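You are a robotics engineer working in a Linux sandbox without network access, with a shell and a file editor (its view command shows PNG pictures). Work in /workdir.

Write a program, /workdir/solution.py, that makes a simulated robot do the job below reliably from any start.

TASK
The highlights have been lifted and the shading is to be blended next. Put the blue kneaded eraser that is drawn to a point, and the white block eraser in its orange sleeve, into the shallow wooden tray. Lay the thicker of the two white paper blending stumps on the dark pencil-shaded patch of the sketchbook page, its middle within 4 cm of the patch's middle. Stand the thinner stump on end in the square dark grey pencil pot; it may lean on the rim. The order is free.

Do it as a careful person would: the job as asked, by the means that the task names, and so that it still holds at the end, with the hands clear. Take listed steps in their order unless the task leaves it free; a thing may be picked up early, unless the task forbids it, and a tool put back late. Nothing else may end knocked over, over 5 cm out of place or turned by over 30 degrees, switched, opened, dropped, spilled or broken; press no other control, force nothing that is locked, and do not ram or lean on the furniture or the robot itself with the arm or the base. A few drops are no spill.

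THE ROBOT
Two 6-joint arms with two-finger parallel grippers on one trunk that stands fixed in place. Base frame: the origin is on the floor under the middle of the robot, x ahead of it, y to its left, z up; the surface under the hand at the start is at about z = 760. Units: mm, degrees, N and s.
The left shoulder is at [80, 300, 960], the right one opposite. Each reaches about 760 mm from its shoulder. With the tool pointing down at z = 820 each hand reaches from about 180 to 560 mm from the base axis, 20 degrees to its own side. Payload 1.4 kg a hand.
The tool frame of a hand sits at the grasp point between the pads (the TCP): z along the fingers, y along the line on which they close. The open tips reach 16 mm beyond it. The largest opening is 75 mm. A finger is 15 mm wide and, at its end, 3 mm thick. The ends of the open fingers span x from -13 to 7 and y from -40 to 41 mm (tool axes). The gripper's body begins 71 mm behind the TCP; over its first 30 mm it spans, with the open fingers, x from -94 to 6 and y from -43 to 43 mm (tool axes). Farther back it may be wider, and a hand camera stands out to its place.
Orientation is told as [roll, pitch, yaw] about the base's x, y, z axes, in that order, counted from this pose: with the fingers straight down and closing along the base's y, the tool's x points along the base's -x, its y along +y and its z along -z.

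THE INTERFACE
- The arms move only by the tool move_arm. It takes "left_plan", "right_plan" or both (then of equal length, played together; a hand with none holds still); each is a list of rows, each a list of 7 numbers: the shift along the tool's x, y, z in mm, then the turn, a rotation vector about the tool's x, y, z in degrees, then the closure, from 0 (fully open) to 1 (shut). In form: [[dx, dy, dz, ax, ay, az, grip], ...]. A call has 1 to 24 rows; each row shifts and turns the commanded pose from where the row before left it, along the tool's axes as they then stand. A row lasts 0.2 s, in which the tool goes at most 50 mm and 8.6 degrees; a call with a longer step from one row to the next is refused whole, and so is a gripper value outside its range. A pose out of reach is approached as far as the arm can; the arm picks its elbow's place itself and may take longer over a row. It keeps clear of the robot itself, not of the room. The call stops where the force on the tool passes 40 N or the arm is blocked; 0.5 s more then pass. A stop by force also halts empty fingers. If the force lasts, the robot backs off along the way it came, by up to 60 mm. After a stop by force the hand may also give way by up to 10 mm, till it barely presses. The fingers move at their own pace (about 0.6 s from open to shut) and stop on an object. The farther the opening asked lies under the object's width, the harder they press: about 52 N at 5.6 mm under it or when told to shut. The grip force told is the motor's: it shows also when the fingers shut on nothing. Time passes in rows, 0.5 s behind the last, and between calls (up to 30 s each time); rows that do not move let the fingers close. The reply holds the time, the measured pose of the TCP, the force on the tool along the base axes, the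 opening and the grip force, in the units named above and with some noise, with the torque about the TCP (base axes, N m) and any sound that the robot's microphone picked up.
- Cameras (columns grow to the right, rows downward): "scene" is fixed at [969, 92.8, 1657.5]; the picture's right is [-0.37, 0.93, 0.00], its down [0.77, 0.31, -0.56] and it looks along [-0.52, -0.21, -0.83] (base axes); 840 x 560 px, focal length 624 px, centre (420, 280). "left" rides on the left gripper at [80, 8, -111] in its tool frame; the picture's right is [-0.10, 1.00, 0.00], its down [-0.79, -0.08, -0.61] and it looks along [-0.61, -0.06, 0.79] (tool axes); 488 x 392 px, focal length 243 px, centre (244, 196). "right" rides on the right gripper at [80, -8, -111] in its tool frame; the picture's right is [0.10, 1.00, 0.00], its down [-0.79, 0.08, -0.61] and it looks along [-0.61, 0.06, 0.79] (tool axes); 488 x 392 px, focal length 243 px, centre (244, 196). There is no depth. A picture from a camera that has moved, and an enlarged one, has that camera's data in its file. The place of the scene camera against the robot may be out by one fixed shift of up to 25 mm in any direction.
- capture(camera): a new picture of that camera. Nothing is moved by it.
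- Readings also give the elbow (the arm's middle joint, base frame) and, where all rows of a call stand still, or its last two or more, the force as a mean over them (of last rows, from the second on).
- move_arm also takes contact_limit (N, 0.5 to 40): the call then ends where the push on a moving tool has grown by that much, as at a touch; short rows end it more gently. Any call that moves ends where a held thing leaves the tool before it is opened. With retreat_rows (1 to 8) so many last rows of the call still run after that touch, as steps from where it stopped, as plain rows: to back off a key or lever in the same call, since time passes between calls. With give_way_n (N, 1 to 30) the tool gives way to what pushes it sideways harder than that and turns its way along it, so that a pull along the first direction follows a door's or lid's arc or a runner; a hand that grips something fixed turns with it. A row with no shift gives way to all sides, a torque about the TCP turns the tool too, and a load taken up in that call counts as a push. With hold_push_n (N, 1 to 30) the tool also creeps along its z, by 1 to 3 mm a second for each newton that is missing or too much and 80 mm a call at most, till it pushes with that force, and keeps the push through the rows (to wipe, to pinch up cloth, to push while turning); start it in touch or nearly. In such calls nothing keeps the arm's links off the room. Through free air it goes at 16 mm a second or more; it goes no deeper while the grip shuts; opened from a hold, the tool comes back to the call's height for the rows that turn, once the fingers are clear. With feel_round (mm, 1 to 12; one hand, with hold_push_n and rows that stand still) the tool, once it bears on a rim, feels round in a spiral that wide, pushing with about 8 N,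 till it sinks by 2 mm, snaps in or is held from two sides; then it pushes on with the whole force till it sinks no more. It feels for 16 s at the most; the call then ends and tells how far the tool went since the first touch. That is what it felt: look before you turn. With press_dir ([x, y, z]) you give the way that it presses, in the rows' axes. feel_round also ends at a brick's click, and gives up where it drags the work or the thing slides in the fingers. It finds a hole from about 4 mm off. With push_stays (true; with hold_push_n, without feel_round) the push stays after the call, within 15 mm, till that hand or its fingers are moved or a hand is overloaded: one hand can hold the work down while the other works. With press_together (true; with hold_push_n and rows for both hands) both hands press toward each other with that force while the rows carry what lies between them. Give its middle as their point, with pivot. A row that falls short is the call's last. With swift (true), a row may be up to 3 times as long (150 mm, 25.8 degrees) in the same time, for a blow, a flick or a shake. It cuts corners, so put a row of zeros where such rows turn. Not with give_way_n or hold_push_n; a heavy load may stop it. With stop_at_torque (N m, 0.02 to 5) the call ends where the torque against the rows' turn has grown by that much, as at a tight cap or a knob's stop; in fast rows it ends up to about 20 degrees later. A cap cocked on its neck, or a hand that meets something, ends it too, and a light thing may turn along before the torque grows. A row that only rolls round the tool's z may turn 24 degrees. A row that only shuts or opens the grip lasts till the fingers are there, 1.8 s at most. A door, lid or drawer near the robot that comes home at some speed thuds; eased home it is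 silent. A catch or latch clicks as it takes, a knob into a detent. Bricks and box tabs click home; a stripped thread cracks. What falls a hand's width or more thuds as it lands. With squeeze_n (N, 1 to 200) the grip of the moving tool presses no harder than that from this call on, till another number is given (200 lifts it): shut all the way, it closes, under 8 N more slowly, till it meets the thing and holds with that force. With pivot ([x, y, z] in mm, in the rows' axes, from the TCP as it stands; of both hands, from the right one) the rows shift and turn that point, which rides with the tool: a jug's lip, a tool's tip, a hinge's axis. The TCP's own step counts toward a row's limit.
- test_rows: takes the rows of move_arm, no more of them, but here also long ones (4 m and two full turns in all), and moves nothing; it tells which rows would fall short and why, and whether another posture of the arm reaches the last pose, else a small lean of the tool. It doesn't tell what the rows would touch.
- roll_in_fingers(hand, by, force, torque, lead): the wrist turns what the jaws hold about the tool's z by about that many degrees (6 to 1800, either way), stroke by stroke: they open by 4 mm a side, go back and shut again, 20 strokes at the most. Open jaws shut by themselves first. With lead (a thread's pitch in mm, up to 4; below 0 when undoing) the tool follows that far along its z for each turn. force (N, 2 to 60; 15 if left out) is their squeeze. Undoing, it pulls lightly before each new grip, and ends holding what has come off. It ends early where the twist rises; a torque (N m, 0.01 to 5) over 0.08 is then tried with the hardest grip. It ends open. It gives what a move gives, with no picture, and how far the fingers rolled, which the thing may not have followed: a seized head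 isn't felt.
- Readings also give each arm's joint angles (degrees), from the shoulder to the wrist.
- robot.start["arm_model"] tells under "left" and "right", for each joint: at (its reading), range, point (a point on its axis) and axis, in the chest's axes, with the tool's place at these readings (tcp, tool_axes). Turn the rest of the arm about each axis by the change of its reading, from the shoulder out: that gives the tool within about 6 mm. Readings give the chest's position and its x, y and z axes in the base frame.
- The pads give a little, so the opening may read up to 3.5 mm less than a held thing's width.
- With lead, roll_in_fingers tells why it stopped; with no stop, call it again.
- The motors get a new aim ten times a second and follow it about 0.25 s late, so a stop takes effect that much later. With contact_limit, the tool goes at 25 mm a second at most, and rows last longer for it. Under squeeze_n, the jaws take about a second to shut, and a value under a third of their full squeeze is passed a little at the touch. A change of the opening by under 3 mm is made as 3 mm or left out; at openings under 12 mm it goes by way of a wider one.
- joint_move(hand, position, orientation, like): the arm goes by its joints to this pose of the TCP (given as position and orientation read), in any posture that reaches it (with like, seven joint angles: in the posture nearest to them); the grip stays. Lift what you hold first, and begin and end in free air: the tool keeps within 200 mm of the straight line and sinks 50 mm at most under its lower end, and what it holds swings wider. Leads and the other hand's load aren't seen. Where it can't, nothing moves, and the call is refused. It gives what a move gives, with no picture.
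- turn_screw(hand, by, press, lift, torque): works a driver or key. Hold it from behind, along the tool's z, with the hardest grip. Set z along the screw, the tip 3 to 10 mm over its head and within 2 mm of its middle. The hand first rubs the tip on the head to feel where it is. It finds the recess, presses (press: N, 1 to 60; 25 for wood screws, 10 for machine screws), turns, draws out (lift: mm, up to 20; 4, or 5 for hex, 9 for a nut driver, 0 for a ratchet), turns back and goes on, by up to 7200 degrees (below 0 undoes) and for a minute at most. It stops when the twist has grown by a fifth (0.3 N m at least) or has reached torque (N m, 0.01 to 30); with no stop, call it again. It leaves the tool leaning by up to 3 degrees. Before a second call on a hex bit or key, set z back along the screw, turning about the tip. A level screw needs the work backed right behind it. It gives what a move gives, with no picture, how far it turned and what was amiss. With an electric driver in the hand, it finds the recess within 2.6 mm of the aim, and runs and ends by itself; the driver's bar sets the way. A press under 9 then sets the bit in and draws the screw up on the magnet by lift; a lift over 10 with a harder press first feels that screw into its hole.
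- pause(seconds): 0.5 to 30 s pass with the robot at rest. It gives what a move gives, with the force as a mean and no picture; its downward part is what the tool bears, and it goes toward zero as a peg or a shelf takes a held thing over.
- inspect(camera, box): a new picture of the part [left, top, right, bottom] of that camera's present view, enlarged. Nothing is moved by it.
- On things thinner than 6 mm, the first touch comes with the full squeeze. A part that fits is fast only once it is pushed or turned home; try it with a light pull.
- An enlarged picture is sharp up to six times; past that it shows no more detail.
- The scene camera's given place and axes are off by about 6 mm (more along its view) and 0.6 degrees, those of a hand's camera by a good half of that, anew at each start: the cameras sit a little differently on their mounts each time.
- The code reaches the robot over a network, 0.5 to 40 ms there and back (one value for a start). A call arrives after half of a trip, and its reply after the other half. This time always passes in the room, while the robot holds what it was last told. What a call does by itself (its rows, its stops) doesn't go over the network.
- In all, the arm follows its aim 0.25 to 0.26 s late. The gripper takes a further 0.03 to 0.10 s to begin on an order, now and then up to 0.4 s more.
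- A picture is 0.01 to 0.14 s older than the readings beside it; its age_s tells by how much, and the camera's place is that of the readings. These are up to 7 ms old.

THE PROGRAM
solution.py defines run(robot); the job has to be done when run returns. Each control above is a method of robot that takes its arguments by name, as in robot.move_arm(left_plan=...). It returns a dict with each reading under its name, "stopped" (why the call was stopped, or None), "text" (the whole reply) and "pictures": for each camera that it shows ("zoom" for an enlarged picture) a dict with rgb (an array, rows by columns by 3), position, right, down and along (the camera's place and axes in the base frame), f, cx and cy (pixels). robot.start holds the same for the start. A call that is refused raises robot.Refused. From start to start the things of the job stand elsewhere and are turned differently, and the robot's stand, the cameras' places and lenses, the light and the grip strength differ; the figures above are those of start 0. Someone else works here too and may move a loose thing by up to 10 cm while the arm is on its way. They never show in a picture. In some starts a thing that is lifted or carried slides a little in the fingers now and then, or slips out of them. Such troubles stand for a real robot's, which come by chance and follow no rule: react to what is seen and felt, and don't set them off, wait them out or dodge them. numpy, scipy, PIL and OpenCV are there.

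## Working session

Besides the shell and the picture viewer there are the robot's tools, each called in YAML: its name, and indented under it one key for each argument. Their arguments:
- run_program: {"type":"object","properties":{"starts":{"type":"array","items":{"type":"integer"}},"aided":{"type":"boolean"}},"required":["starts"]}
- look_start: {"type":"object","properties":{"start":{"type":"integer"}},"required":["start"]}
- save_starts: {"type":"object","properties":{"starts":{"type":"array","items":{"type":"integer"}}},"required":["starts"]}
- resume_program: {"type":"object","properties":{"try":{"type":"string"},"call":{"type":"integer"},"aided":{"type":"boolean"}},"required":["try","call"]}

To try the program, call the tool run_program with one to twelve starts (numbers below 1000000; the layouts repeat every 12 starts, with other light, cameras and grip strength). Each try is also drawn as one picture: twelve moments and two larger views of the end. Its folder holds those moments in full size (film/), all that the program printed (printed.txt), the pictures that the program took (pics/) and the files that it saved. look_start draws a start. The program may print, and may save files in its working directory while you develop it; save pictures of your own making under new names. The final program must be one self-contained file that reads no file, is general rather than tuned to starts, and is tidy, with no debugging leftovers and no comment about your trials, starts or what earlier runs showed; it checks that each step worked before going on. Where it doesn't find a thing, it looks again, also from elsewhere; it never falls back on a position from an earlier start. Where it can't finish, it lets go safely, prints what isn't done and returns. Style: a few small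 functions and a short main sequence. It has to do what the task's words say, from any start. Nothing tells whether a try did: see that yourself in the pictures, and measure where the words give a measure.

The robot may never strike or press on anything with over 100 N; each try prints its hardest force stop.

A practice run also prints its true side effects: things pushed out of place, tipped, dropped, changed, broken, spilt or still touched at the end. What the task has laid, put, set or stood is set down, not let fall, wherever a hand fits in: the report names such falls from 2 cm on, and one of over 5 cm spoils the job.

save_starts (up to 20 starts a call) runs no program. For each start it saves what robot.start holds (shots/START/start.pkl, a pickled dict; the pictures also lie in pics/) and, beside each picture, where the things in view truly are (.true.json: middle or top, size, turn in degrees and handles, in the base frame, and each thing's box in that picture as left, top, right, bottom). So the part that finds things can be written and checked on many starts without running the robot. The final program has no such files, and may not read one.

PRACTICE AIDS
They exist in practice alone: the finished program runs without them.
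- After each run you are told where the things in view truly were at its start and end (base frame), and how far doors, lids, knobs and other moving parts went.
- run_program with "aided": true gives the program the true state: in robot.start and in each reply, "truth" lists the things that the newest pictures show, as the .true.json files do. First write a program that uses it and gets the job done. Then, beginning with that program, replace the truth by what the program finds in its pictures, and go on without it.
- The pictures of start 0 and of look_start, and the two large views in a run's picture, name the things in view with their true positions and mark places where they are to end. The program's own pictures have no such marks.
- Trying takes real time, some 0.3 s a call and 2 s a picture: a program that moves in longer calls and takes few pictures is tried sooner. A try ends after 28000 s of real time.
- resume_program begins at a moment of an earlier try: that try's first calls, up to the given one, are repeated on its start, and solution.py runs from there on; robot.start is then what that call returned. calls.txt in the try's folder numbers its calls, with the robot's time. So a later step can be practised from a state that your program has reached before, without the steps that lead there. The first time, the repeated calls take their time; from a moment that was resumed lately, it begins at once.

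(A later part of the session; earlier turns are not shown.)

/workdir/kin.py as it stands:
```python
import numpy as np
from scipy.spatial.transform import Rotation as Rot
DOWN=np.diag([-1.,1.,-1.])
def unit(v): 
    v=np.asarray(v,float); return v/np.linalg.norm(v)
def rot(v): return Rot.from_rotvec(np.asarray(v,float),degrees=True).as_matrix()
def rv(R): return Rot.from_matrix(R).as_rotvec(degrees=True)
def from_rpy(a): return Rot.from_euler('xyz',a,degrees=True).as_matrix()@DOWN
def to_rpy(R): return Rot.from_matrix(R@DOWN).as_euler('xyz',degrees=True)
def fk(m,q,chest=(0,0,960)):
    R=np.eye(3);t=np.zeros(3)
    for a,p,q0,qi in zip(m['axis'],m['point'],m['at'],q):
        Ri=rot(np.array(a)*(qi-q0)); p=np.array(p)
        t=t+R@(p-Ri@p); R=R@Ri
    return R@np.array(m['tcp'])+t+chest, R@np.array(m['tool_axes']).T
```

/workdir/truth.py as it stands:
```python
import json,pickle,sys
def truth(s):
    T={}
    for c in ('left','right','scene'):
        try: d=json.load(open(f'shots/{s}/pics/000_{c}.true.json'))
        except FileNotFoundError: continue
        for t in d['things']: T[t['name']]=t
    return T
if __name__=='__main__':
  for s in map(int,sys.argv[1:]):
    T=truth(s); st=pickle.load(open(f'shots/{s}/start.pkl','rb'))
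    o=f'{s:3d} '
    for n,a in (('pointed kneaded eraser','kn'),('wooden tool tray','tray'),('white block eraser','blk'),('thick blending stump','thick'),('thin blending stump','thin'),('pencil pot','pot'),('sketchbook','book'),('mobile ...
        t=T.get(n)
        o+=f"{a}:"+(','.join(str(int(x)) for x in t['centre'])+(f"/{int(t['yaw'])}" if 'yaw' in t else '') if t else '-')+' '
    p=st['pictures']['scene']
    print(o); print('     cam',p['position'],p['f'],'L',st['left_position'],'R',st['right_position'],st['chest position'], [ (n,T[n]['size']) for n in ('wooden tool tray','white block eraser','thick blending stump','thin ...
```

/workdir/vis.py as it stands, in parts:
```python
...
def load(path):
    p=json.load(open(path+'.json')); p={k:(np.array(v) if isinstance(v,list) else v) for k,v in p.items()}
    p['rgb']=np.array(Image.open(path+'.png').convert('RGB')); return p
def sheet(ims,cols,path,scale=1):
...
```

View /workdir/v/a.png

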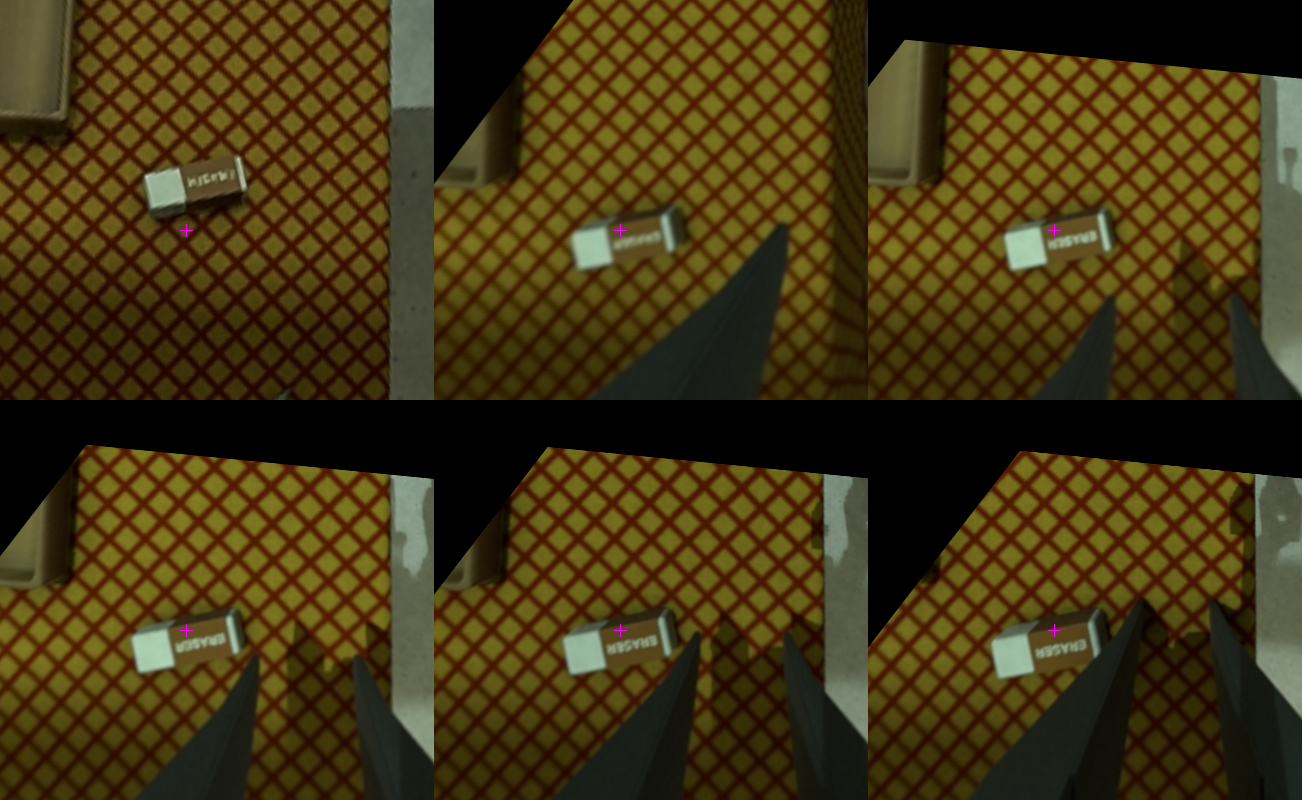

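```bash
cd /workdir; cat > solution.py <<'E'
import numpy as np, pickle
from scipy.spatial.transform import Rotation as Rot
DOWN=np.diag([-1.,1.,-1.])
def rot(v): return Rot.from_rotvec(np.asarray(v,float),degrees=True).as_matrix()
def rv(R): return Rot.from_matrix(R).as_rotvec(degrees=True)
def from_rpy(a): return Rot.from_euler('xyz',a,degrees=True).as_matrix()@DOWN
def axes(p): return np.array([p['right'],p['down'],p['along']],float)
def project(p,X):
    c=(np.asarray(X,float)-p['position'])@axes(p).T
    return c[...,:2]/c[...,2:]*p['f']+[p['cx'],p['cy']]
LOG=[]
def run(robot):
    s=robot.start; sc=s['pictures']['scene']
    cmd={h:(np.array(s[h+'_position']),from_rpy(s[h+'_orientation'])) for h in('left','right')}
    def go(h,p,R=None,g=0,step=30,tag='',**kw):
        p0,R0=cmd[h]; R=R0 if R is None else R; p=np.array(p,float)
        w=rv(R0.T@R); n=int(max(1,np.ceil(np.linalg.norm(p-p0)/step),np.ceil(np.linalg.norm(w)/7)))
        rows=[[*( (R0@rot(w*i/n)).T@(p-p0)/n),*(w/n),g] for i in range(n)]
        r=robot.move_arm(**{h+'_plan':[[float(x) for x in row] for row in rows]},**kw)
        cmd[h]=(p,R); print(tag,p,r[h+'_position'],r[h+'_orientation'],r[h+'_joint angles'],r['stopped']); return r
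    def zoom(X,half,tag,r=None):
        u,v=project(sc,X); LOG.append((tag,robot.inspect(camera='scene',box=[int(u-1.5*half),int(v-half),int(u+1.5*half),int(v+half)]),r))
    go('right',[200,-620,1000],rot([0,0,-66])@DOWN,tag='park')
    go('left',[200,620,1000],rot([0,0,66])@DOWN,tag='park')
    LOG.append(('scene',robot.capture(camera='scene'),None))
    T={t['name']:t for t in s['truth']}
    for n in ('pointed kneaded eraser','thick blending stump','thin blending stump','pencil pot','white block eraser','wooden tool tray'):
        zoom(T[n]['centre'],50,n)
    h='left'
    go(h,[420,300,1000],DOWN)
    P=np.array([430,150,930.])
    d=sc['position']-P; d/=np.linalg.norm(d)
    # tool y toward the scene camera
    z=np.array([0.3,-1,-0.3]); z-=d*(z@d); z/=np.linalg.norm(z)
    for sg in (1,-1):
        y=sg*d; R=np.c_[np.cross(y,z),y,z]
        print(sg,R.round(2),np.linalg.norm(rv(DOWN.T@R)))
    y=d; R=np.c_[np.cross(y,z),y,z]
    if np.linalg.norm(rv(DOWN.T@R))>130: y=-d; R=np.c_[np.cross(y,z),y,z]
    r=go(h,P,R,g=1); r=go(h,P,R,g=1)
    zoom(P-90*z,110,'side',r)
    zoom(P-20*z,47,'side',r)
    r=go(h,P,R,g=0);r=go(h,P,R,g=0)
    zoom(P-20*z,47,'side',r)
    pickle.dump(LOG,open('log.pkl','wb'))
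E
```

```text
(no output)
```

run_program:
  starts: [1]
  aided: true

```text
start 1: the program ran to its end; ended at 17 s after 17 calls; force stops 0; side effects: none; picture: runs/004_start1/film.png
truly, at the start (base frame, mm): pointed kneaded eraser middle [384.0, -195.0, 772.0]; wooden tool tray middle [387.0, 6.0, 769.0], turned -160.0 degrees; white block eraser middle [440.0, 185.0, 766.0], turned -153.0 degrees; thick blending stump middle [460.0, -320.0, 771.0], turned -180.0 degrees; sketchbook middle [499.0, -314.0, 763.0], turned 179.0 degrees; thin blending stump middle [420.0, 240.0, 764.0], turned 8.0 degrees; pencil pot middle [584.0, 50.0, 809.0], turned 125.0 degrees; phone volume key middle [477.0, -238.0, 771.0], slid to -0.0 (shut 0.0, open 1.0); mobile phone middle [516.0, -199.0, 771.0], turned 179.0 degrees; thin paper sheet middle [555.0, -310.0, 765.0], its own corners [[709.0, -104.0, 764.0], [432.0, -85.0, 765.0], [401.0, -522.0, 765.0], [680.0, -514.0, 765.0]], 100% lying open; pencil shaving middle [315.0, -473.0, 761.0], turned -180.0 degrees; plain wooden pencil middle [724.0, -439.0, 763.0], turned 85.0 degrees; yellow pencil middle [680.0, -598.0, 764.0], turned -108.0 degrees; headphones power key middle [811.0, -202.0, 831.0], slid to -0.0 (shut 0.0, open 1.0); dark green pencil middle [701.0, -585.0, 764.0], turned -102.0 degrees; keyed ear cup middle [821.0, -222.0, 800.0], turned to 0.0 degrees (shut 0.0, open 95.0)
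truly, at the end (base frame, mm): pointed kneaded eraser middle [384.0, -195.0, 772.0]; wooden tool tray middle [387.0, 6.0, 769.0], turned -160.0 degrees; white block eraser middle [440.0, 185.0, 766.0], turned -153.0 degrees; thick blending stump middle [460.0, -320.0, 771.0], turned -180.0 degrees; sketchbook middle [499.0, -314.0, 763.0], turned 179.0 degrees; thin blending stump middle [420.0, 240.0, 764.0], turned 8.0 degrees; pencil pot middle [584.0, 50.0, 809.0], turned 125.0 degrees; sketchbook cover middle [482.0, -744.0, 763.0], turned to 0.0 degrees (shut 180.0, open 0.0); mobile phone middle [516.0, -199.0, 771.0], turned 179.0 degrees
truly, parts that move: phone volume key slides from 0 (shut) to 1 (open) mm: -0 at the start, -0 to -0 on the way, -0 at the end; headphones power key slides from 0 (shut) to 1 (open) mm: -0 at the start, -0 to -0 on the way, -0 at the end; keyed ear cup turns from 0 (shut) to 95 (open) degrees: 0 at the start, 0 to 0 on the way, 0 at the end; sketchbook cover turns from 180 (shut) to 0 (open) degrees: 0 at the start, 0 to 0 on the way, 0 at the end
park [ 200. -620. 1000.] [202.6, -626.5, 999.2] [-0.1, -2.1, -65.6] [-66.3, 27.9, 0.0, 64.9, 85.1, 90.0, -0.7] None
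park [ 200.  620. 1000.] [199.7, 618.8, 1001.8] [0.2, -0.2, 65.8] [-66.2, 28.0, 0.0, 64.5, 87.3, 90.2, -0.4] None
 [ 420.  300. 1000.] [417.9, 298.5, 1000.2] [0.0, -0.7, 0.1] [0.2, 30.1, 0.0, 61.6, 87.6, 90.0, 0.3] None
1 [[ 0.56  0.75  0.36]
 [ 0.39  0.15 -0.91]
 [-0.73  0.65 -0.2 ]] 126.96266898517653
-1 [[-0.56 -0.75  0.36]
 [-0.39 -0.15 -0.91]
 [ 0.73 -0.65 -0.2 ]] 101.18227300948372
 [430. 150. 930.] [431.3, 148.0, 931.5] [72.3, -47.1, -145.0] [3.7, 7.7, 0.0, 145.2, -36.6, 28.0, -65.1] None
 [430. 150. 930.] [431.3, 148.1, 931.4] [72.2, -47.1, -145.0] [3.6, 7.7, 0.0, 145.2, -36.6, 28.0, -65.1] None
 [430. 150. 930.] [430.6, 148.4, 931.3] [72.5, -46.9, -145.2] [3.5, 7.7, 0.0, 145.4, -36.8, 27.7, -65.3] None
 [430. 150. 930.] [430.5, 148.4, 931.2] [72.5, -46.9, -145.2] [3.5, 7.7, 0.0, 145.4, -36.8, 27.7, -65.3] None
```

```bash
cd /workdir; python3 -c "
from vis import *
from kin import *
L=pickle.load(open('runs/004_start1/log.pkl','rb'))
ims=[]
for tag,r,x in L[1:7]:
    ims.append(r['pictures']['zoom']['rgb'])
sheet(ims,3,'v/a.png',0.6)
ims=[]
for tag,r,x in L[7:9]:
    p=r['pictures']['zoom']; im=np.clip(p['rgb']*2.0,0,255).astype(np.uint8)
    P=np.array(x['left_position']);R=from_rpy(x['left_orientation'])
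    for a in range(-100,101,20):
        for b in range(-240,41,20):
            u,v=project(p,P+R@[a,0,b]); cv2.circle(im,(int(u),int(v)),3 if a==0 or b==0 else 1,(255,0,255) if (a,b)!=(0,0) else (255,255,0),-1)
    u,v=project(p,P+R@[80,8,-111]); cv2.circle(im,(int(u),int(v)),5,(0,255,255),1)
    ims.append(im)
sheet(ims,2,'v/b.png')
"
```

```text
(no output)
```

View /workdir/v/a.png

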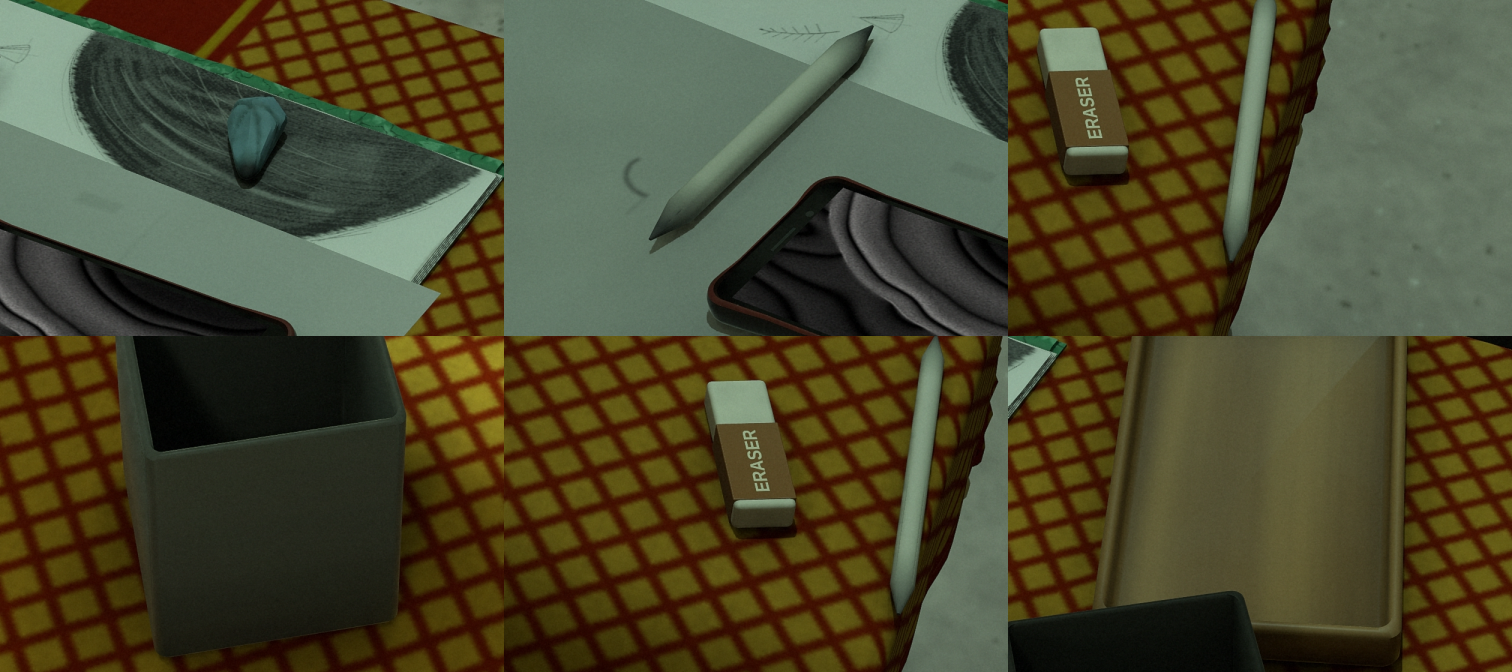

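View /workdir/v/b.png

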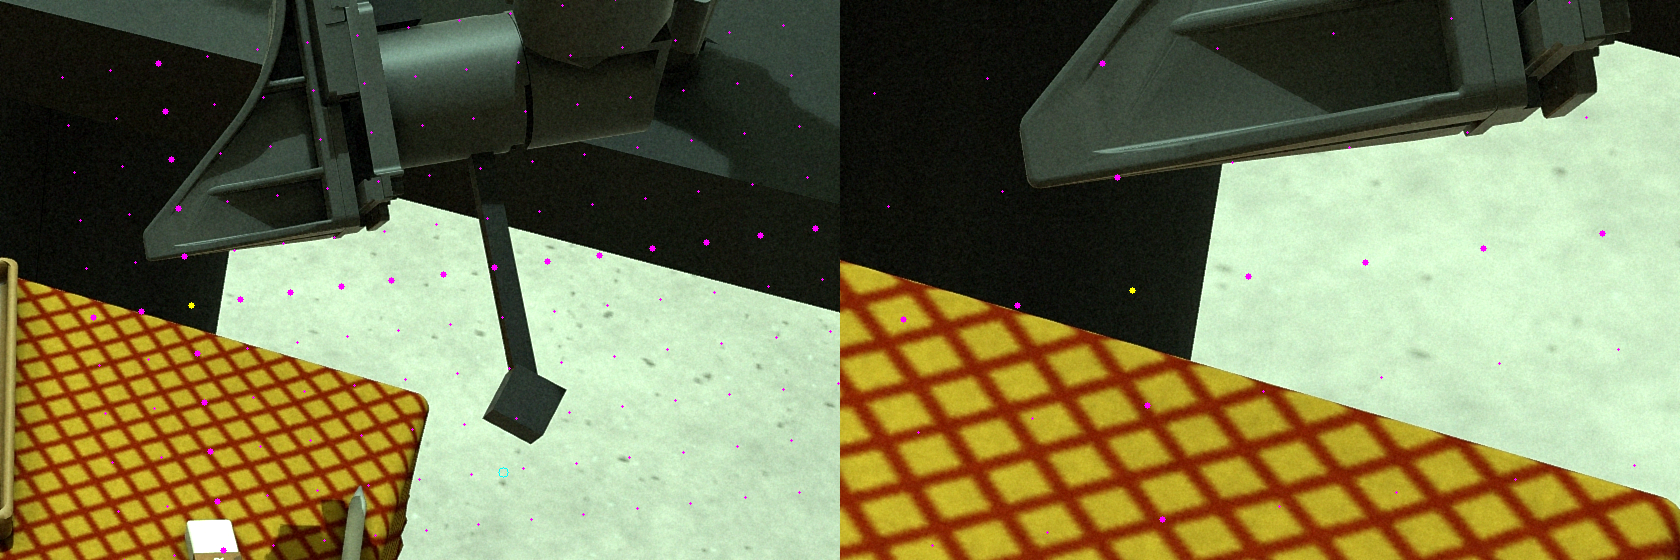

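```bash
cd /workdir
mkdir -p parts; cat > parts/a_head.py <<'E'
"""Tidy a drawing desk: both erasers into the tray, the thick blending stump onto
the shaded patch, the thin one upright into the pencil pot.

Things are found by fitting their known shapes to pictures: first in the scene
camera, then in the hand's camera as the hand comes near. Heights are found by
touch. Lengths are in mm and angles in degrees, in the base frame.
"""
from dataclasses import dataclass, replace
from itertools import product

import cv2
import numpy as np
from scipy.spatial.transform import Rotation

TABLE = 760.0
UP = np.array([0.0, 0.0, 1.0])
TOOL_DOWN = np.diag([-1.0, 1.0, -1.0])

# Length, width and height of the things of the job.
SIZES = {
    "kneaded eraser": (44, 22, 17),
    "block eraser": (58, 22, 13),
    "thick stump": (145, 12, 12),
    "thin stump": (130, 8, 8),
    "tray": (190, 110, 18),
    "pot": (78, 78, 98),
    "patch": (170, 80, 5),
}


class Setback(Exception):
    """A step did not work; the job goes on from a fresh look."""


@dataclass
class Thing:
    name: str
    xy: np.ndarray
    yaw: float
    score: float = 0.0

    @property
    def size(self):
        return SIZES[self.name]

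    @property
    def axis(self):
        return heading(self.yaw)

    def at(self, z):
        return np.append(self.xy, z)

    def local(self, points):
        """Offsets of points from the middle, along and across the thing."""
        return (np.asarray(points)[..., :2] - self.xy) @ turn(UP * self.yaw)[:2, :2]


def turn(vector):
    return Rotation.from_rotvec(vector, degrees=True).as_matrix()


def turn_vector(matrix):
    return Rotation.from_matrix(matrix).as_rotvec(degrees=True)


def heading(yaw):
    return np.array([np.cos(np.radians(yaw)), np.sin(np.radians(yaw)), 0.0])


def norm(vector):
    return np.linalg.norm(vector, axis=-1)


def dot(a, b):
    return np.sum(a * b, axis=-1)


E
cat > parts/c_arm.py <<'E'
# ---------------------------------------------------------------- the arm's geometry

ARM_FOOT = np.array([60.0, 300.0, 960.0])  # of the left arm; the right one mirrors it
SHOULDER, UPPER_ARM, FOREARM, WRIST = 20.0, 263.9, 252.3, 73.9
FOREARM_KINK = 13.8
TCP_FROM_WRIST = np.array([44.0, 0.0, 166.5])
JOINT_LOW = np.array([-110.0, -60.0, 28.0, -88.0, 2.0, -118.0])
JOINT_HIGH = np.array([110.0, 118.0, 165.0, 88.0, 178.0, 118.0])
MIRROR = {"left": np.array([1, 1, 1]), "right": np.array([1, -1, 1])}
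FINGERTIP = np.array([-2.0, 0.0, 16.0])


def joints_for(side, position, axes):
    """The six joint angles for tool poses (arrays of them, too); NaN out of reach."""
    x, z = axes[..., 0] * MIRROR[side], axes[..., 2] * MIRROR[side]
    wrist = (position - axes @ TCP_FROM_WRIST) * MIRROR[side] - ARM_FOOT
    radius = norm(wrist[..., :2])
    out = wrist * [1, 1, 0] / radius[..., None]
    swing = np.arcsin(np.clip(dot(z, np.cross(UP, out)), -1, 1))
    pitch = np.arctan2(dot(z, out), z[..., 2]) % (2 * np.pi)
    hinge = np.sin(pitch)[..., None] * UP - np.cos(pitch)[..., None] * out
    roll = np.arctan2(dot(x, np.cross(z, hinge)), -dot(x, hinge))
    r, h = radius - SHOULDER - WRIST * np.sin(pitch), wrist[..., 2] - WRIST * np.cos(pitch)
    cosine = (r * r + h * h - UPPER_ARM**2 - FOREARM**2) / (2 * UPPER_ARM * FOREARM)
    bend = np.arccos(np.where(abs(cosine) <= 1, cosine, np.nan))
    lift = np.arctan2(r, h) - np.arctan2(FOREARM * np.sin(bend), UPPER_ARM + FOREARM * np.cos(bend))
    angles = [-np.arctan2(out[..., 1], out[..., 0]), lift, bend, pitch - lift - bend, swing, roll]
    return np.degrees(np.stack(angles, -1)) + [0, 0, FOREARM_KINK, -FOREARM_KINK, 90, 0]


def pose_for(side, joints):
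    """The tool's position and axes at six joint angles."""
    out = heading(-joints[0])
    slopes = np.radians(np.cumsum(joints[1:4]) - [0, FOREARM_KINK, 0])
    upper, fore, link = (np.sin(s) * out + np.cos(s) * UP for s in slopes)
    hinge = np.cross(link, np.cross(UP, out))
    z = turn(hinge * (joints[4] - 90)) @ link
    x = turn(-z * joints[5]) @ -hinge
    wrist = ARM_FOOT + SHOULDER * out + UPPER_ARM * upper + FOREARM * fore + WRIST * link
    x, z, wrist = x * MIRROR[side], z * MIRROR[side], wrist * MIRROR[side]
    axes = np.column_stack([x, np.cross(z, x), z])
    return wrist + axes @ TCP_FROM_WRIST, axes


def joint_room(side, position, axes):
    """Degrees left to the nearest joint limit; negative where there are none."""
    joints = joints_for(side, position, axes)
    return np.nan_to_num(np.minimum(joints - JOINT_LOW, JOINT_HIGH - joints).min(-1), nan=-99)


def hull(gap):
    """Points on the outside of the hand in tool axes: (fingers, everything behind them)."""
    fingers = [(x, s * (gap / 2 + 3 + 0.25 * (16 - z)), z)
               for z, back in ((16, -9), (0, -25), (-16, -42), (-33, -60))
               for x in np.linspace(back, 5, 3) for s in (-1, 1)]
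    wide = max(45, gap / 2 + 25)
    body = list(product(np.linspace(-94, 6, 5), (-wide, 0, wide), (-52, -90)))
    wrist = list(product((-76, -44, -12), (-32, 32), (-125, -165, -200)))
    camera = list(product((45, 70, 96), (-20, 20), (-110, -135)))
    return np.array(fingers), np.array(body + wrist + camera, float)


def distance_to(thing, points):
    """How far points lie outside the box round a thing."""
    length, width, height = thing.size
    beyond = np.concatenate([abs(thing.local(points)) - [length / 2, width / 2],
                             points[..., 2:] - TABLE - height], -1)
    return norm(np.maximum(beyond, 0)) + np.minimum(beyond.max(-1), 0)


def strain(side, position, axes, gap, obstacles):
    """A cost for tool poses that grows near joint limits, obstacles and the trunk."""
    fingers, body = (position[..., None, :] + part @ np.swapaxes(axes, -1, -2) for part in hull(gap))
    room = np.minimum(body[..., 2] - TABLE - 12, body[..., 0] - 110).min(-1)
    for thing in obstacles:
        room = np.minimum(room, distance_to(thing, body).min(-1))
        room = np.minimum(room, distance_to(thing, fingers).min(-1) + 6)
    slack = joint_room(side, position, axes)
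    cost = 3 * np.clip(1 - room / 30, 0, 1) ** 2 + 2 * np.clip(1 - slack / 20, 0, 1) ** 2
    return np.where((room > 4) & (slack > 3), cost, np.inf)


E
cat > t_kin.py <<'E'
exec(open('parts/a_head.py').read()+open('parts/c_arm.py').read())
import pickle,kin
for f in ('runs/003_start0/log.pkl','runs/004_start1/log.pkl'):
  for tag,r,c in pickle.load(open(f,'rb'))[::7]+pickle.load(open(f,'rb'))[-1:]:
    if tag=='side': r=c
    if 'left_position' not in r: continue
    for h in ('left','right'):
        p=np.array(r[h+'_position']);R=kin.from_rpy(r[h+'_orientation']); q=np.delete(r[h+'_joint angles'],2)
        p2,R2=pose_for(h,q)
        print(h,(joints_for(h,p,R)-q).round(1),(p2-p).round(1),turn_vector(R2.T@R).round(1))
E
python3 t_kin.py | sort -u | head -20
python3 - <<'E'
from vis import *
# platform corner, from two scene views
P=[];D=[]
for s,uvs in ((4,[(444,122),(444,153)]),(6,[(388,637-560),(388,662-560)]),(1,[(1090-840,138),(1092-840,168)])):
    p=pickle.load(open(f'shots/{s}/start.pkl','rb'))['pictures']['scene']
    P.append(p['position']);D.append([back(p,uv,800)-p['position'] for uv in uvs])
for k in range(2):
    A=0;b=0
    for p,d in zip(P,D):
        d=d[k]/np.linalg.norm(d[k]);M=np.eye(3)-np.outer(d,d);A=A+M;b=b+M@p
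    print(np.linalg.solve(A,b))
E
```

```text
left [ 0.   0.  -0.1  0.1 -0.   0. ] [-0.1  0.2 -0.2] [0. 0. 0.]
left [ 0.   0.1 -0.2  0.1 -0.   0. ] [-0.1  0.3 -0.2] [-0.  0.  0.]
left [ 0.  -0.1  0.1 -0.2  0.1  0.1] [ 0.  -0.1 -0.2] [-0.1  0.1  0.1]
left [ 0. -0. -0.  0.  0.  0.] [-0.1  0.3 -0.4] [-0.  -0.1  0. ]
left [-0.  -0.   0.1 -0.1 -0.1 -0. ] [0.2 0.1 0.3] [0.1 0.  0. ]
left [-0.  -0.  -0.1  0.3 -0.1 -0.1] [ 0.2  0.  -0.2] [ 0.1 -0.1  0. ]
left [-0.  -0.1  0.1 -0.  -0.  -0. ] [ 0.2 -0.2 -0.1] [0. 0. 0.]
left [-0.  -0.1 -0.  -0.  -0.  -0. ] [-0.2 -0.1 -0.5] [ 0.  -0.1 -0. ]
left [-0.1  0.  -0.   0.  -0.1 -0.1] [-0.2 -0.2  0. ] [0.1 0.  0. ]
right [ 0.  -0.   0.1 -0.  -0.1  0. ] [-0.  -0.4  0.2] [-0.1 -0.  -0. ]
right [ 0.  -0.1  0.  -0.  -0.1  0. ] [-0.3 -0.3 -0.3] [-0.  -0.1  0. ]
right [ 0.1 -0.  -0.1  0.1 -0.   0.1] [-0.2 -0.4 -0.3] [-0. -0. -0.]
right [ 0.1 -0.1  0.   0.  -0.   0.1] [-0.1 -0.7 -0.3] [-0. -0. -0.]
right [-0.   0.  -0.1  0.  -0.   0.1] [ 0.2  0.1 -0.2] [-0.  -0.   0.1]
right [-0.  -0.1  0.1 -0.1  0.  -0. ] [ 0.1  0.1 -0.1] [ 0.1 -0.1  0. ]
right [-0.  -0.1  0.1 -0.1  0.  -0. ] [ 0.2  0.  -0.2] [ 0.1 -0.1  0. ]
right [-0.1  0.  -0.1  0.1 -0.   0. ] [ 0.2  0.2 -0.2] [-0.  -0.   0.1]
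[ 147.20083291 -439.87088126  858.11942587]
[ 140.67586478 -449.93492079  792.6834211 ]
```

```bash
cd /workdir; python3 - <<'E'
s=open('parts/c_arm.py').read()
s=s.replace('''    room = np.minimum(body[..., 2] - TABLE - 12, body[..., 0] - 110).min(-1)
''','''    off_trunk = np.maximum(body[..., 0] - TRUNK_FRONT, body[..., 2] - TRUNK_TOP)
    room = np.minimum(body[..., 2] - TABLE - 15, off_trunk - 10).min(-1)
''').replace('''MIRROR =''','''TRUNK_FRONT, TRUNK_TOP = 145.0, 860.0
MIRROR =''')
open('parts/c_arm.py','w').write(s)
E
cat > parts/d_plan.py <<'E'
# ---------------------------------------------------------------- choosing how to grip and set down

GRIP_SHIFTS = {"kneaded eraser": (0,), "block eraser": (0, -10, 10),
               "thick stump": (0, -20, 20, -35, 35, -45, 45), "thin stump": (-42, 42)}
SPARE_GAP = 24.0  # the fingers come down this much wider than the thing
LOOK_HEIGHT = 105.0
POT_FLOOR = TABLE + 4


@dataclass
class Grip:
    """A way to take a lying thing from above, closing across it."""
    side: str
    shift: float  # of the fingertips along the thing, from its middle
    flip: float   # 0: the camera is on the side that the thing's axis points to; 180: opposite
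    lean: float   # along the thing, fingertips away from the camera
    roll: float   # about the thing

    def pose(self, thing, floor):
        """The tool's pose with the lower fingertip on the floor under the thing."""
        axes = (turn(UP * (thing.yaw + self.flip + 180)) @ turn([self.roll, 0, 0])
                @ turn([0, -self.lean, 0]) @ TOOL_DOWN)
        half_gap = (thing.size[1] + SPARE_GAP) / 2
        tips = thing.at(floor + 7 * abs(axes[2, 0]) + half_gap * abs(axes[2, 1])) + self.shift * thing.axis
        return tips - axes @ FINGERTIP, axes

    def look_pose(self, thing, floor):
        """A pose above, from which the hand's camera sees the whole thing."""
        position, axes = replace(self, shift=self.shift / 3).pose(thing, floor)
        back = -axes[:, 2] if self.lean > 0 else UP
        return position + LOOK_HEIGHT * back, axes

    def held(self, thing, floor):
        """The thing's middle and axes, told in the tool's frame."""
        position, axes = self.pose(thing, floor)
        return (thing.at(floor + thing.size[2] / 2) - position) @ axes, axes.T @ turn(UP * thing.yaw)


def lying_places(thing, goal, spots):
    """Middles, axes and costs for a thing that lies on the goal, best along it."""
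    places = [(goal.at(TABLE + 5 + thing.size[2] / 2) + along * goal.axis + across * heading(goal.yaw + 90),
               turn(UP * (goal.yaw + spin)),
               cost + (1.0 if goal.name == "patch" else 0.2) * np.sin(np.radians(spin)) ** 2)
              for (along, across, cost), spin in product(spots, range(0, 360, 15))]
    return tuple(map(np.array, zip(*places)))


def standing_places(thing, pot):
    """Middles, axes and costs for a stump on either end in the pot, best upright."""
    places = []
    for end, spin, tilt in product((90, -90), range(0, 360, 15), (0, -8, 8, -15, 15)):
        axes = turn(UP * spin) @ turn([0, end + tilt, 0])
        middle = pot.at(POT_FLOOR + 6 + thing.size[0] / 2 * abs(axes[2, 0]))
        places.append((middle, axes, (tilt / 12) ** 2))
    return tuple(map(np.array, zip(*places)))


def best_place(side, held, places, rise, obstacles):
    """The cheapest tool pose that puts the held thing in one of the places: (cost, position, axes)."""
    middles, frames, costs = places
    axes = frames @ held[1].T
    positions = middles - axes @ held[0]
    able = np.flatnonzero((joint_room(side, positions, axes) > 3) & (positions[:, 2] > middles[:, 2] - 10))
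    if not able.size:
        return np.inf, None, None
    positions, axes = positions[able], axes[able]
    costs = (costs[able] + strain(side, positions, axes, 30, obstacles)
             + 0.5 * strain(side, positions + rise * UP, axes, 30, obstacles))
    best = np.argmin(costs)
    return costs[best], positions[best], axes[best]


def choose_grip(thing, floor, places, rise, obstacles):
    """The grip, of either hand, that best serves both taking the thing and setting it down."""
    leans = (0, 10, -10, 20, 30, 40) + ((-18, -25) if thing.name == "thin stump" else ())
    grips = [Grip(*values) for values in
             product(MIRROR, GRIP_SHIFTS[thing.name], (0, 180), leans, (0, -6, 6, -12, 12))]
    gap = thing.size[1] + SPARE_GAP
    ranked = []
    for grip in grips:
        cost = (strain(grip.side, *grip.pose(thing, floor), gap, obstacles)
                + 0.5 * strain(grip.side, *grip.look_pose(thing, floor), gap, obstacles)
                + (grip.lean / 35) ** 2 + (grip.roll / 7) ** 2 + (grip.shift / 45) ** 2)
        if np.isfinite(cost):
            ranked.append((cost, grip))
    best_cost, best = np.inf, None
    for cost, grip in sorted(ranked, key=lambda entry: entry[0]):
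        if cost >= best_cost:
            break
        cost += best_place(grip.side, grip.held(thing, floor), places, rise, obstacles)[0]
        if cost < best_cost:
            best_cost, best = cost, grip
    if best is None:
        raise Setback(f"no hand can both take the {thing.name} and set it down")
    return best


E
cat > t_plan.py <<'E'
exec(''.join(open(f'parts/{n}.py').read() for n in ('a_head','c_arm','d_plan')))
from truth import truth
import time
NAMES={'kneaded eraser':'pointed kneaded eraser','block eraser':'white block eraser','thick stump':'thick blending stump','thin stump':'thin blending stump','tray':'wooden tool tray','pot':'pencil pot'}
def things(T):
    W={k:Thing(k,np.array(T[v]['centre'][:2]),T[v].get('yaw',0)) for k,v in NAMES.items()}
    b=T['sketchbook']['yaw']; W['kneaded eraser'].yaw=b+27
    W['patch']=Thing('patch',W['kneaded eraser'].xy+(turn(UP*(b-179))@[-6,-3,0])[:2],b+90)
    return W
if __name__=='__main__':
  for s in range(12):
    W=things(truth(s)); print(s)
    for n,g in (('kneaded eraser','tray'),('block eraser','tray'),('thick stump','patch'),('thin stump','pot')):
        t0=time.time()
        th=W[n]; obs=[v for k,v in W.items() if k not in (n,'patch') and not (k=='kneaded eraser' and n=='thick stump')]
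        if g=='pot': pl=standing_places(th,W[g]); rise=125
        elif g=='tray': pl=lying_places(th,W[g],[(-42,0,0),(42,0,0)]); rise=60
        else: pl=lying_places(th,W[g],[(0,0,0)]); rise=60
        try: gr=choose_grip(th,760,pl,rise,obs)
        except Setback as e: print('  ',e); continue
        c,p,R=best_place(gr.side,gr.held(th,760),pl,rise,obs)
        ax=R@gr.held(th,760)[1][:,0]
        print('  ',n,*vars(gr).values(),'pick %.1f'%strain(gr.side,*gr.pose(th,760),th.size[1]+24,obs),joints_for(gr.side,*gr.pose(th,760)).round(),'place %.1f'%c,joints_for(gr.side,p,R).round(),'z',R[:,2].round(2),'xz %.1f'%R[2,0],'ax %.2f'%ax[2],'%.1fs'%(time.time()-t0))
E
python3 t_plan.py | sed 's/  */ /g; s/\. / /g'
```

```text
0
 no hand can both take the kneaded eraser and set it down
 no hand can both take the block eraser and set it down
 thick stump right 0 0 0 0 pick 0.0 [-3 49 83 49 90 -3.] place 0.0 [ 24 31 113 36 90 -65.] z [ 0 0 -1.] xz 0.0 ax 0.00 0.5s
 no hand can both take the thin stump and set it down
1
 no hand can both take the kneaded eraser and set it down
 no hand can both take the block eraser and set it down
 thick stump right 0 0 0 0 pick 0.0 [-3 49 83 49 90 -3.] place 0.0 [ 24 31 113 36 90 -65.] z [ 0 0 -1.] xz 0.0 ax 0.00 0.5s
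 thin stump left 42 180 -10 0 pick 0.2 [ 5 61 62 67 88 13.] place 0.5 [ 35 42 111 -51 125 7.] z [ 0.98 0 -0.17] xz -1.0 ax 1.00 0.2s
2
 no hand can both take the kneaded eraser and set it down
 no hand can both take the block eraser and set it down
 thick stump right 0 0 0 0 pick 0.0 [ -3 39 100 40 90 -3.] place 0.0 [ 28 24 125 31 90 -61.] z [ 0 0 -1.] xz 0.0 ax 0.00 0.5s
 thin stump left -42 180 40 0 pick 0.9 [ 32 37 110 0 116 35.] place 1.9 [ 46 57 63 44 138 -112.] z [ 0.66 0.38 -0.64] xz 0.8 ax -1.00 0.2s
3
 no hand can both take the kneaded eraser and set it down
 no hand can both take the block eraser and set it down
 thick stump right 0 0 0 0 pick 0.0 [ 4 49 82 49 90 4.] place 0.0 [ 31 35 106 39 90 -58.] z [ 0 0 -1.] xz 0.0 ax 0.00 0.5s
 thin stump left -42 0 -10 0 pick 0.2 [ -4 46 90 42 80 103.] place 0.5 [ 7 57 76 -18 24 -23.] z [ 0.25 -0.95 -0.17] xz -1.0 ax -1.00 0.2s
4
 no hand can both take the kneaded eraser and set it down
 no hand can both take the block eraser and set it down
 thick stump right 45 0 40 0 pick 1.0 [ 29 76 36 33 110 25.] place 0.5 [ 31 69 47 26 74 -20.] z [ 0.35 0.54 -0.77] xz -0.6 ax -0.00 0.5s
 thin stump left -42 0 -10 0 pick 0.0 [66 59 65 65 91 -8.] place 0.5 [ -4 22 147 -56 27 -20.] z [ 0.49 -0.85 -0.17] xz -1.0 ax -1.00 0.2s
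5
 no hand can both take the kneaded eraser and set it down
 no hand can both take the block eraser and set it down
 thick stump right 0 0 0 0 pick 0.0 [ 4 49 82 49 90 4.] place 0.0 [ 31 35 106 39 90 -58.] z [ 0 0 -1.] xz 0.0 ax 0.00 0.5s
 thin stump left -42 0 -10 0 pick 0.9 [ 31 53 76 50 100 -93.] place 0.5 [ 4 49 95 -36 35 -14.] z [ 0.49 -0.85 -0.17] xz -1.0 ax -1.00 0.3s
6
 no hand can both take the kneaded eraser and set it down
 no hand can both take the block eraser and set it down
 thick stump right 0 0 0 0 pick 0.0 [ 4 49 82 49 90 4.] place 0.0 [ 31 35 106 39 90 -58.] z [ 0 0 -1.] xz 0.0 ax 0.00 0.5s
 thin stump left -42 0 -10 0 pick 0.0 [-3 55 73 52 80 89.] place 0.5 [ 7 50 90 -24 24 -24.] z [ 0.25 -0.95 -0.17] xz -1.0 ax -1.00 0.2s
7
 no hand can both take the kneaded eraser and set it down
 no hand can both take the block eraser and set it down
 thick stump right 0 0 0 0 pick 0.0 [-3 49 83 49 90 -3.] place 0.0 [ 24 31 113 36 90 -65.] z [ 0 0 -1.] xz 0.0 ax 0.00 0.5s
 no hand can both take the thin stump and set it down
8
 no hand can both take the kneaded eraser and set it down
 no hand can both take the block eraser and set it down
 thick stump right 0 0 0 0 pick 0.0 [ 4 49 82 49 90 4.] place 0.0 [ 31 35 106 39 90 -58.] z [ 0 0 -1.] xz 0.0 ax 0.00 0.5s
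 no hand can both take the thin stump and set it down
9
 no hand can both take the kneaded eraser and set it down
 no hand can both take the block eraser and set it down
 thick stump right 0 180 10 0 pick 0.0 [ 15 34 108 36 80 -78.] place 0.0 [20 63 53 55 93 17.] z [ 0.17 0.01 -0.98] xz -0.2 ax -0.00 0.5s
 thin stump left -42 0 0 0 pick 0.2 [ 23 70 42 68 90 -37.] place 1.1 [ 11 65 66 -29 42 -9.] z [ 0.5 -0.86 -0.14] xz -1.0 ax -0.99 0.2s
10
 no hand can both take the kneaded eraser and set it down
 no hand can both take the block eraser and set it down
 thick stump right 0 0 0 0 pick 0.0 [10 50 80 50 90 10.] place 0.0 [ 37 40 97 43 90 -52.] z [ 0 0 -1.] xz 0.0 ax 0.00 0.5s
 thin stump left 42 180 -10 0 pick 0.0 [-7 55 73 57 81 59.] place 0.5 [ 16 48 100 -47 105 3.] z [ 0.98 -0 -0.17] xz -1.0 ax 1.00 0.2s
11
 no hand can both take the kneaded eraser and set it down
 no hand can both take the block eraser and set it down
 thick stump right 0 0 0 0 pick 0.0 [12 41 98 42 90 12.] place 0.0 [ 42 34 109 37 90 -47.] z [ 0 0 -1.] xz 0.0 ax 0.00 0.5s
 thin stump left 42 180 -10 0 pick 0.0 [ 20 49 85 53 97 -47.] place 0.5 [ 22 55 85 -39 112 4.] z [ 0.98 0 -0.17] xz -1.0 ax 1.00 0.2s
```

```bash
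cd /workdir; df -h . | tail -1; python3 -c "
from truth import truth
A={}
for s in range(20):
    for n,t in truth(s).items(): A.setdefault(n,(s,t['centre'],t.get('foot_top_z',t.get('top_z'))))
for k,v in A.items(): print(k,v)
"
```

```text
/dev/vda        252G  1.5G   80G   2% /
pointed kneaded eraser (0, [384.0, -195.0, 772.0], 782.0)
wooden tool tray (0, [338.0, 7.0, 769.0], [760.0, 778.0])
white block eraser (0, [468.0, 132.0, 766.0], [760.0, 773.0])
thick blending stump (0, [460.0, -320.0, 771.0], [765.0, 777.0])
sketchbook (0, [499.0, -314.0, 763.0], [760.0, 765.0])
thin blending stump (0, [638.0, 151.0, 764.0], [760.0, 768.0])
pencil pot (0, [717.0, 5.0, 809.0], [760.0, 858.0])
phone volume key (0, [477.0, -238.0, 771.0], None)
mobile phone (0, [516.0, -199.0, 771.0], [765.0, 777.0])
thin paper sheet (0, [555.0, -310.0, 765.0], 765.0)
plain wooden pencil (0, [724.0, -439.0, 763.0], [760.0, 766.0])
round kneaded eraser (0, [779.0, -396.0, 769.0], 779.0)
clear wrapper (0, [783.0, -402.0, 761.0], 762.0)
yellow pencil (0, [680.0, -598.0, 764.0], [760.0, 767.0])
dark green pencil (0, [701.0, -585.0, 764.0], [760.0, 767.0])
keyed ear cup (0, [821.0, -222.0, 800.0], None)
pencil shaving (1, [315.0, -473.0, 761.0], [760.0, 762.0])
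headphones power key (1, [811.0, -202.0, 831.0], None)
phone power key (2, [427.0, -210.0, 771.0], None)
sketchbook cover (3, [482.0, -694.0, 763.0], None)
plain ear cup (4, [580.0, 299.0, 801.0], None)
folding headphones (4, [618.0, 312.0, 784.0], [760.0, 807.0])
white eraser chip (4, [616.0, 252.0, 762.0], [760.0, 764.0])
eraser case lid (4, [697.0, 580.0, 787.0], None)
eraser case (4, [700.0, 580.0, 773.0], [760.0, 786.0])
```

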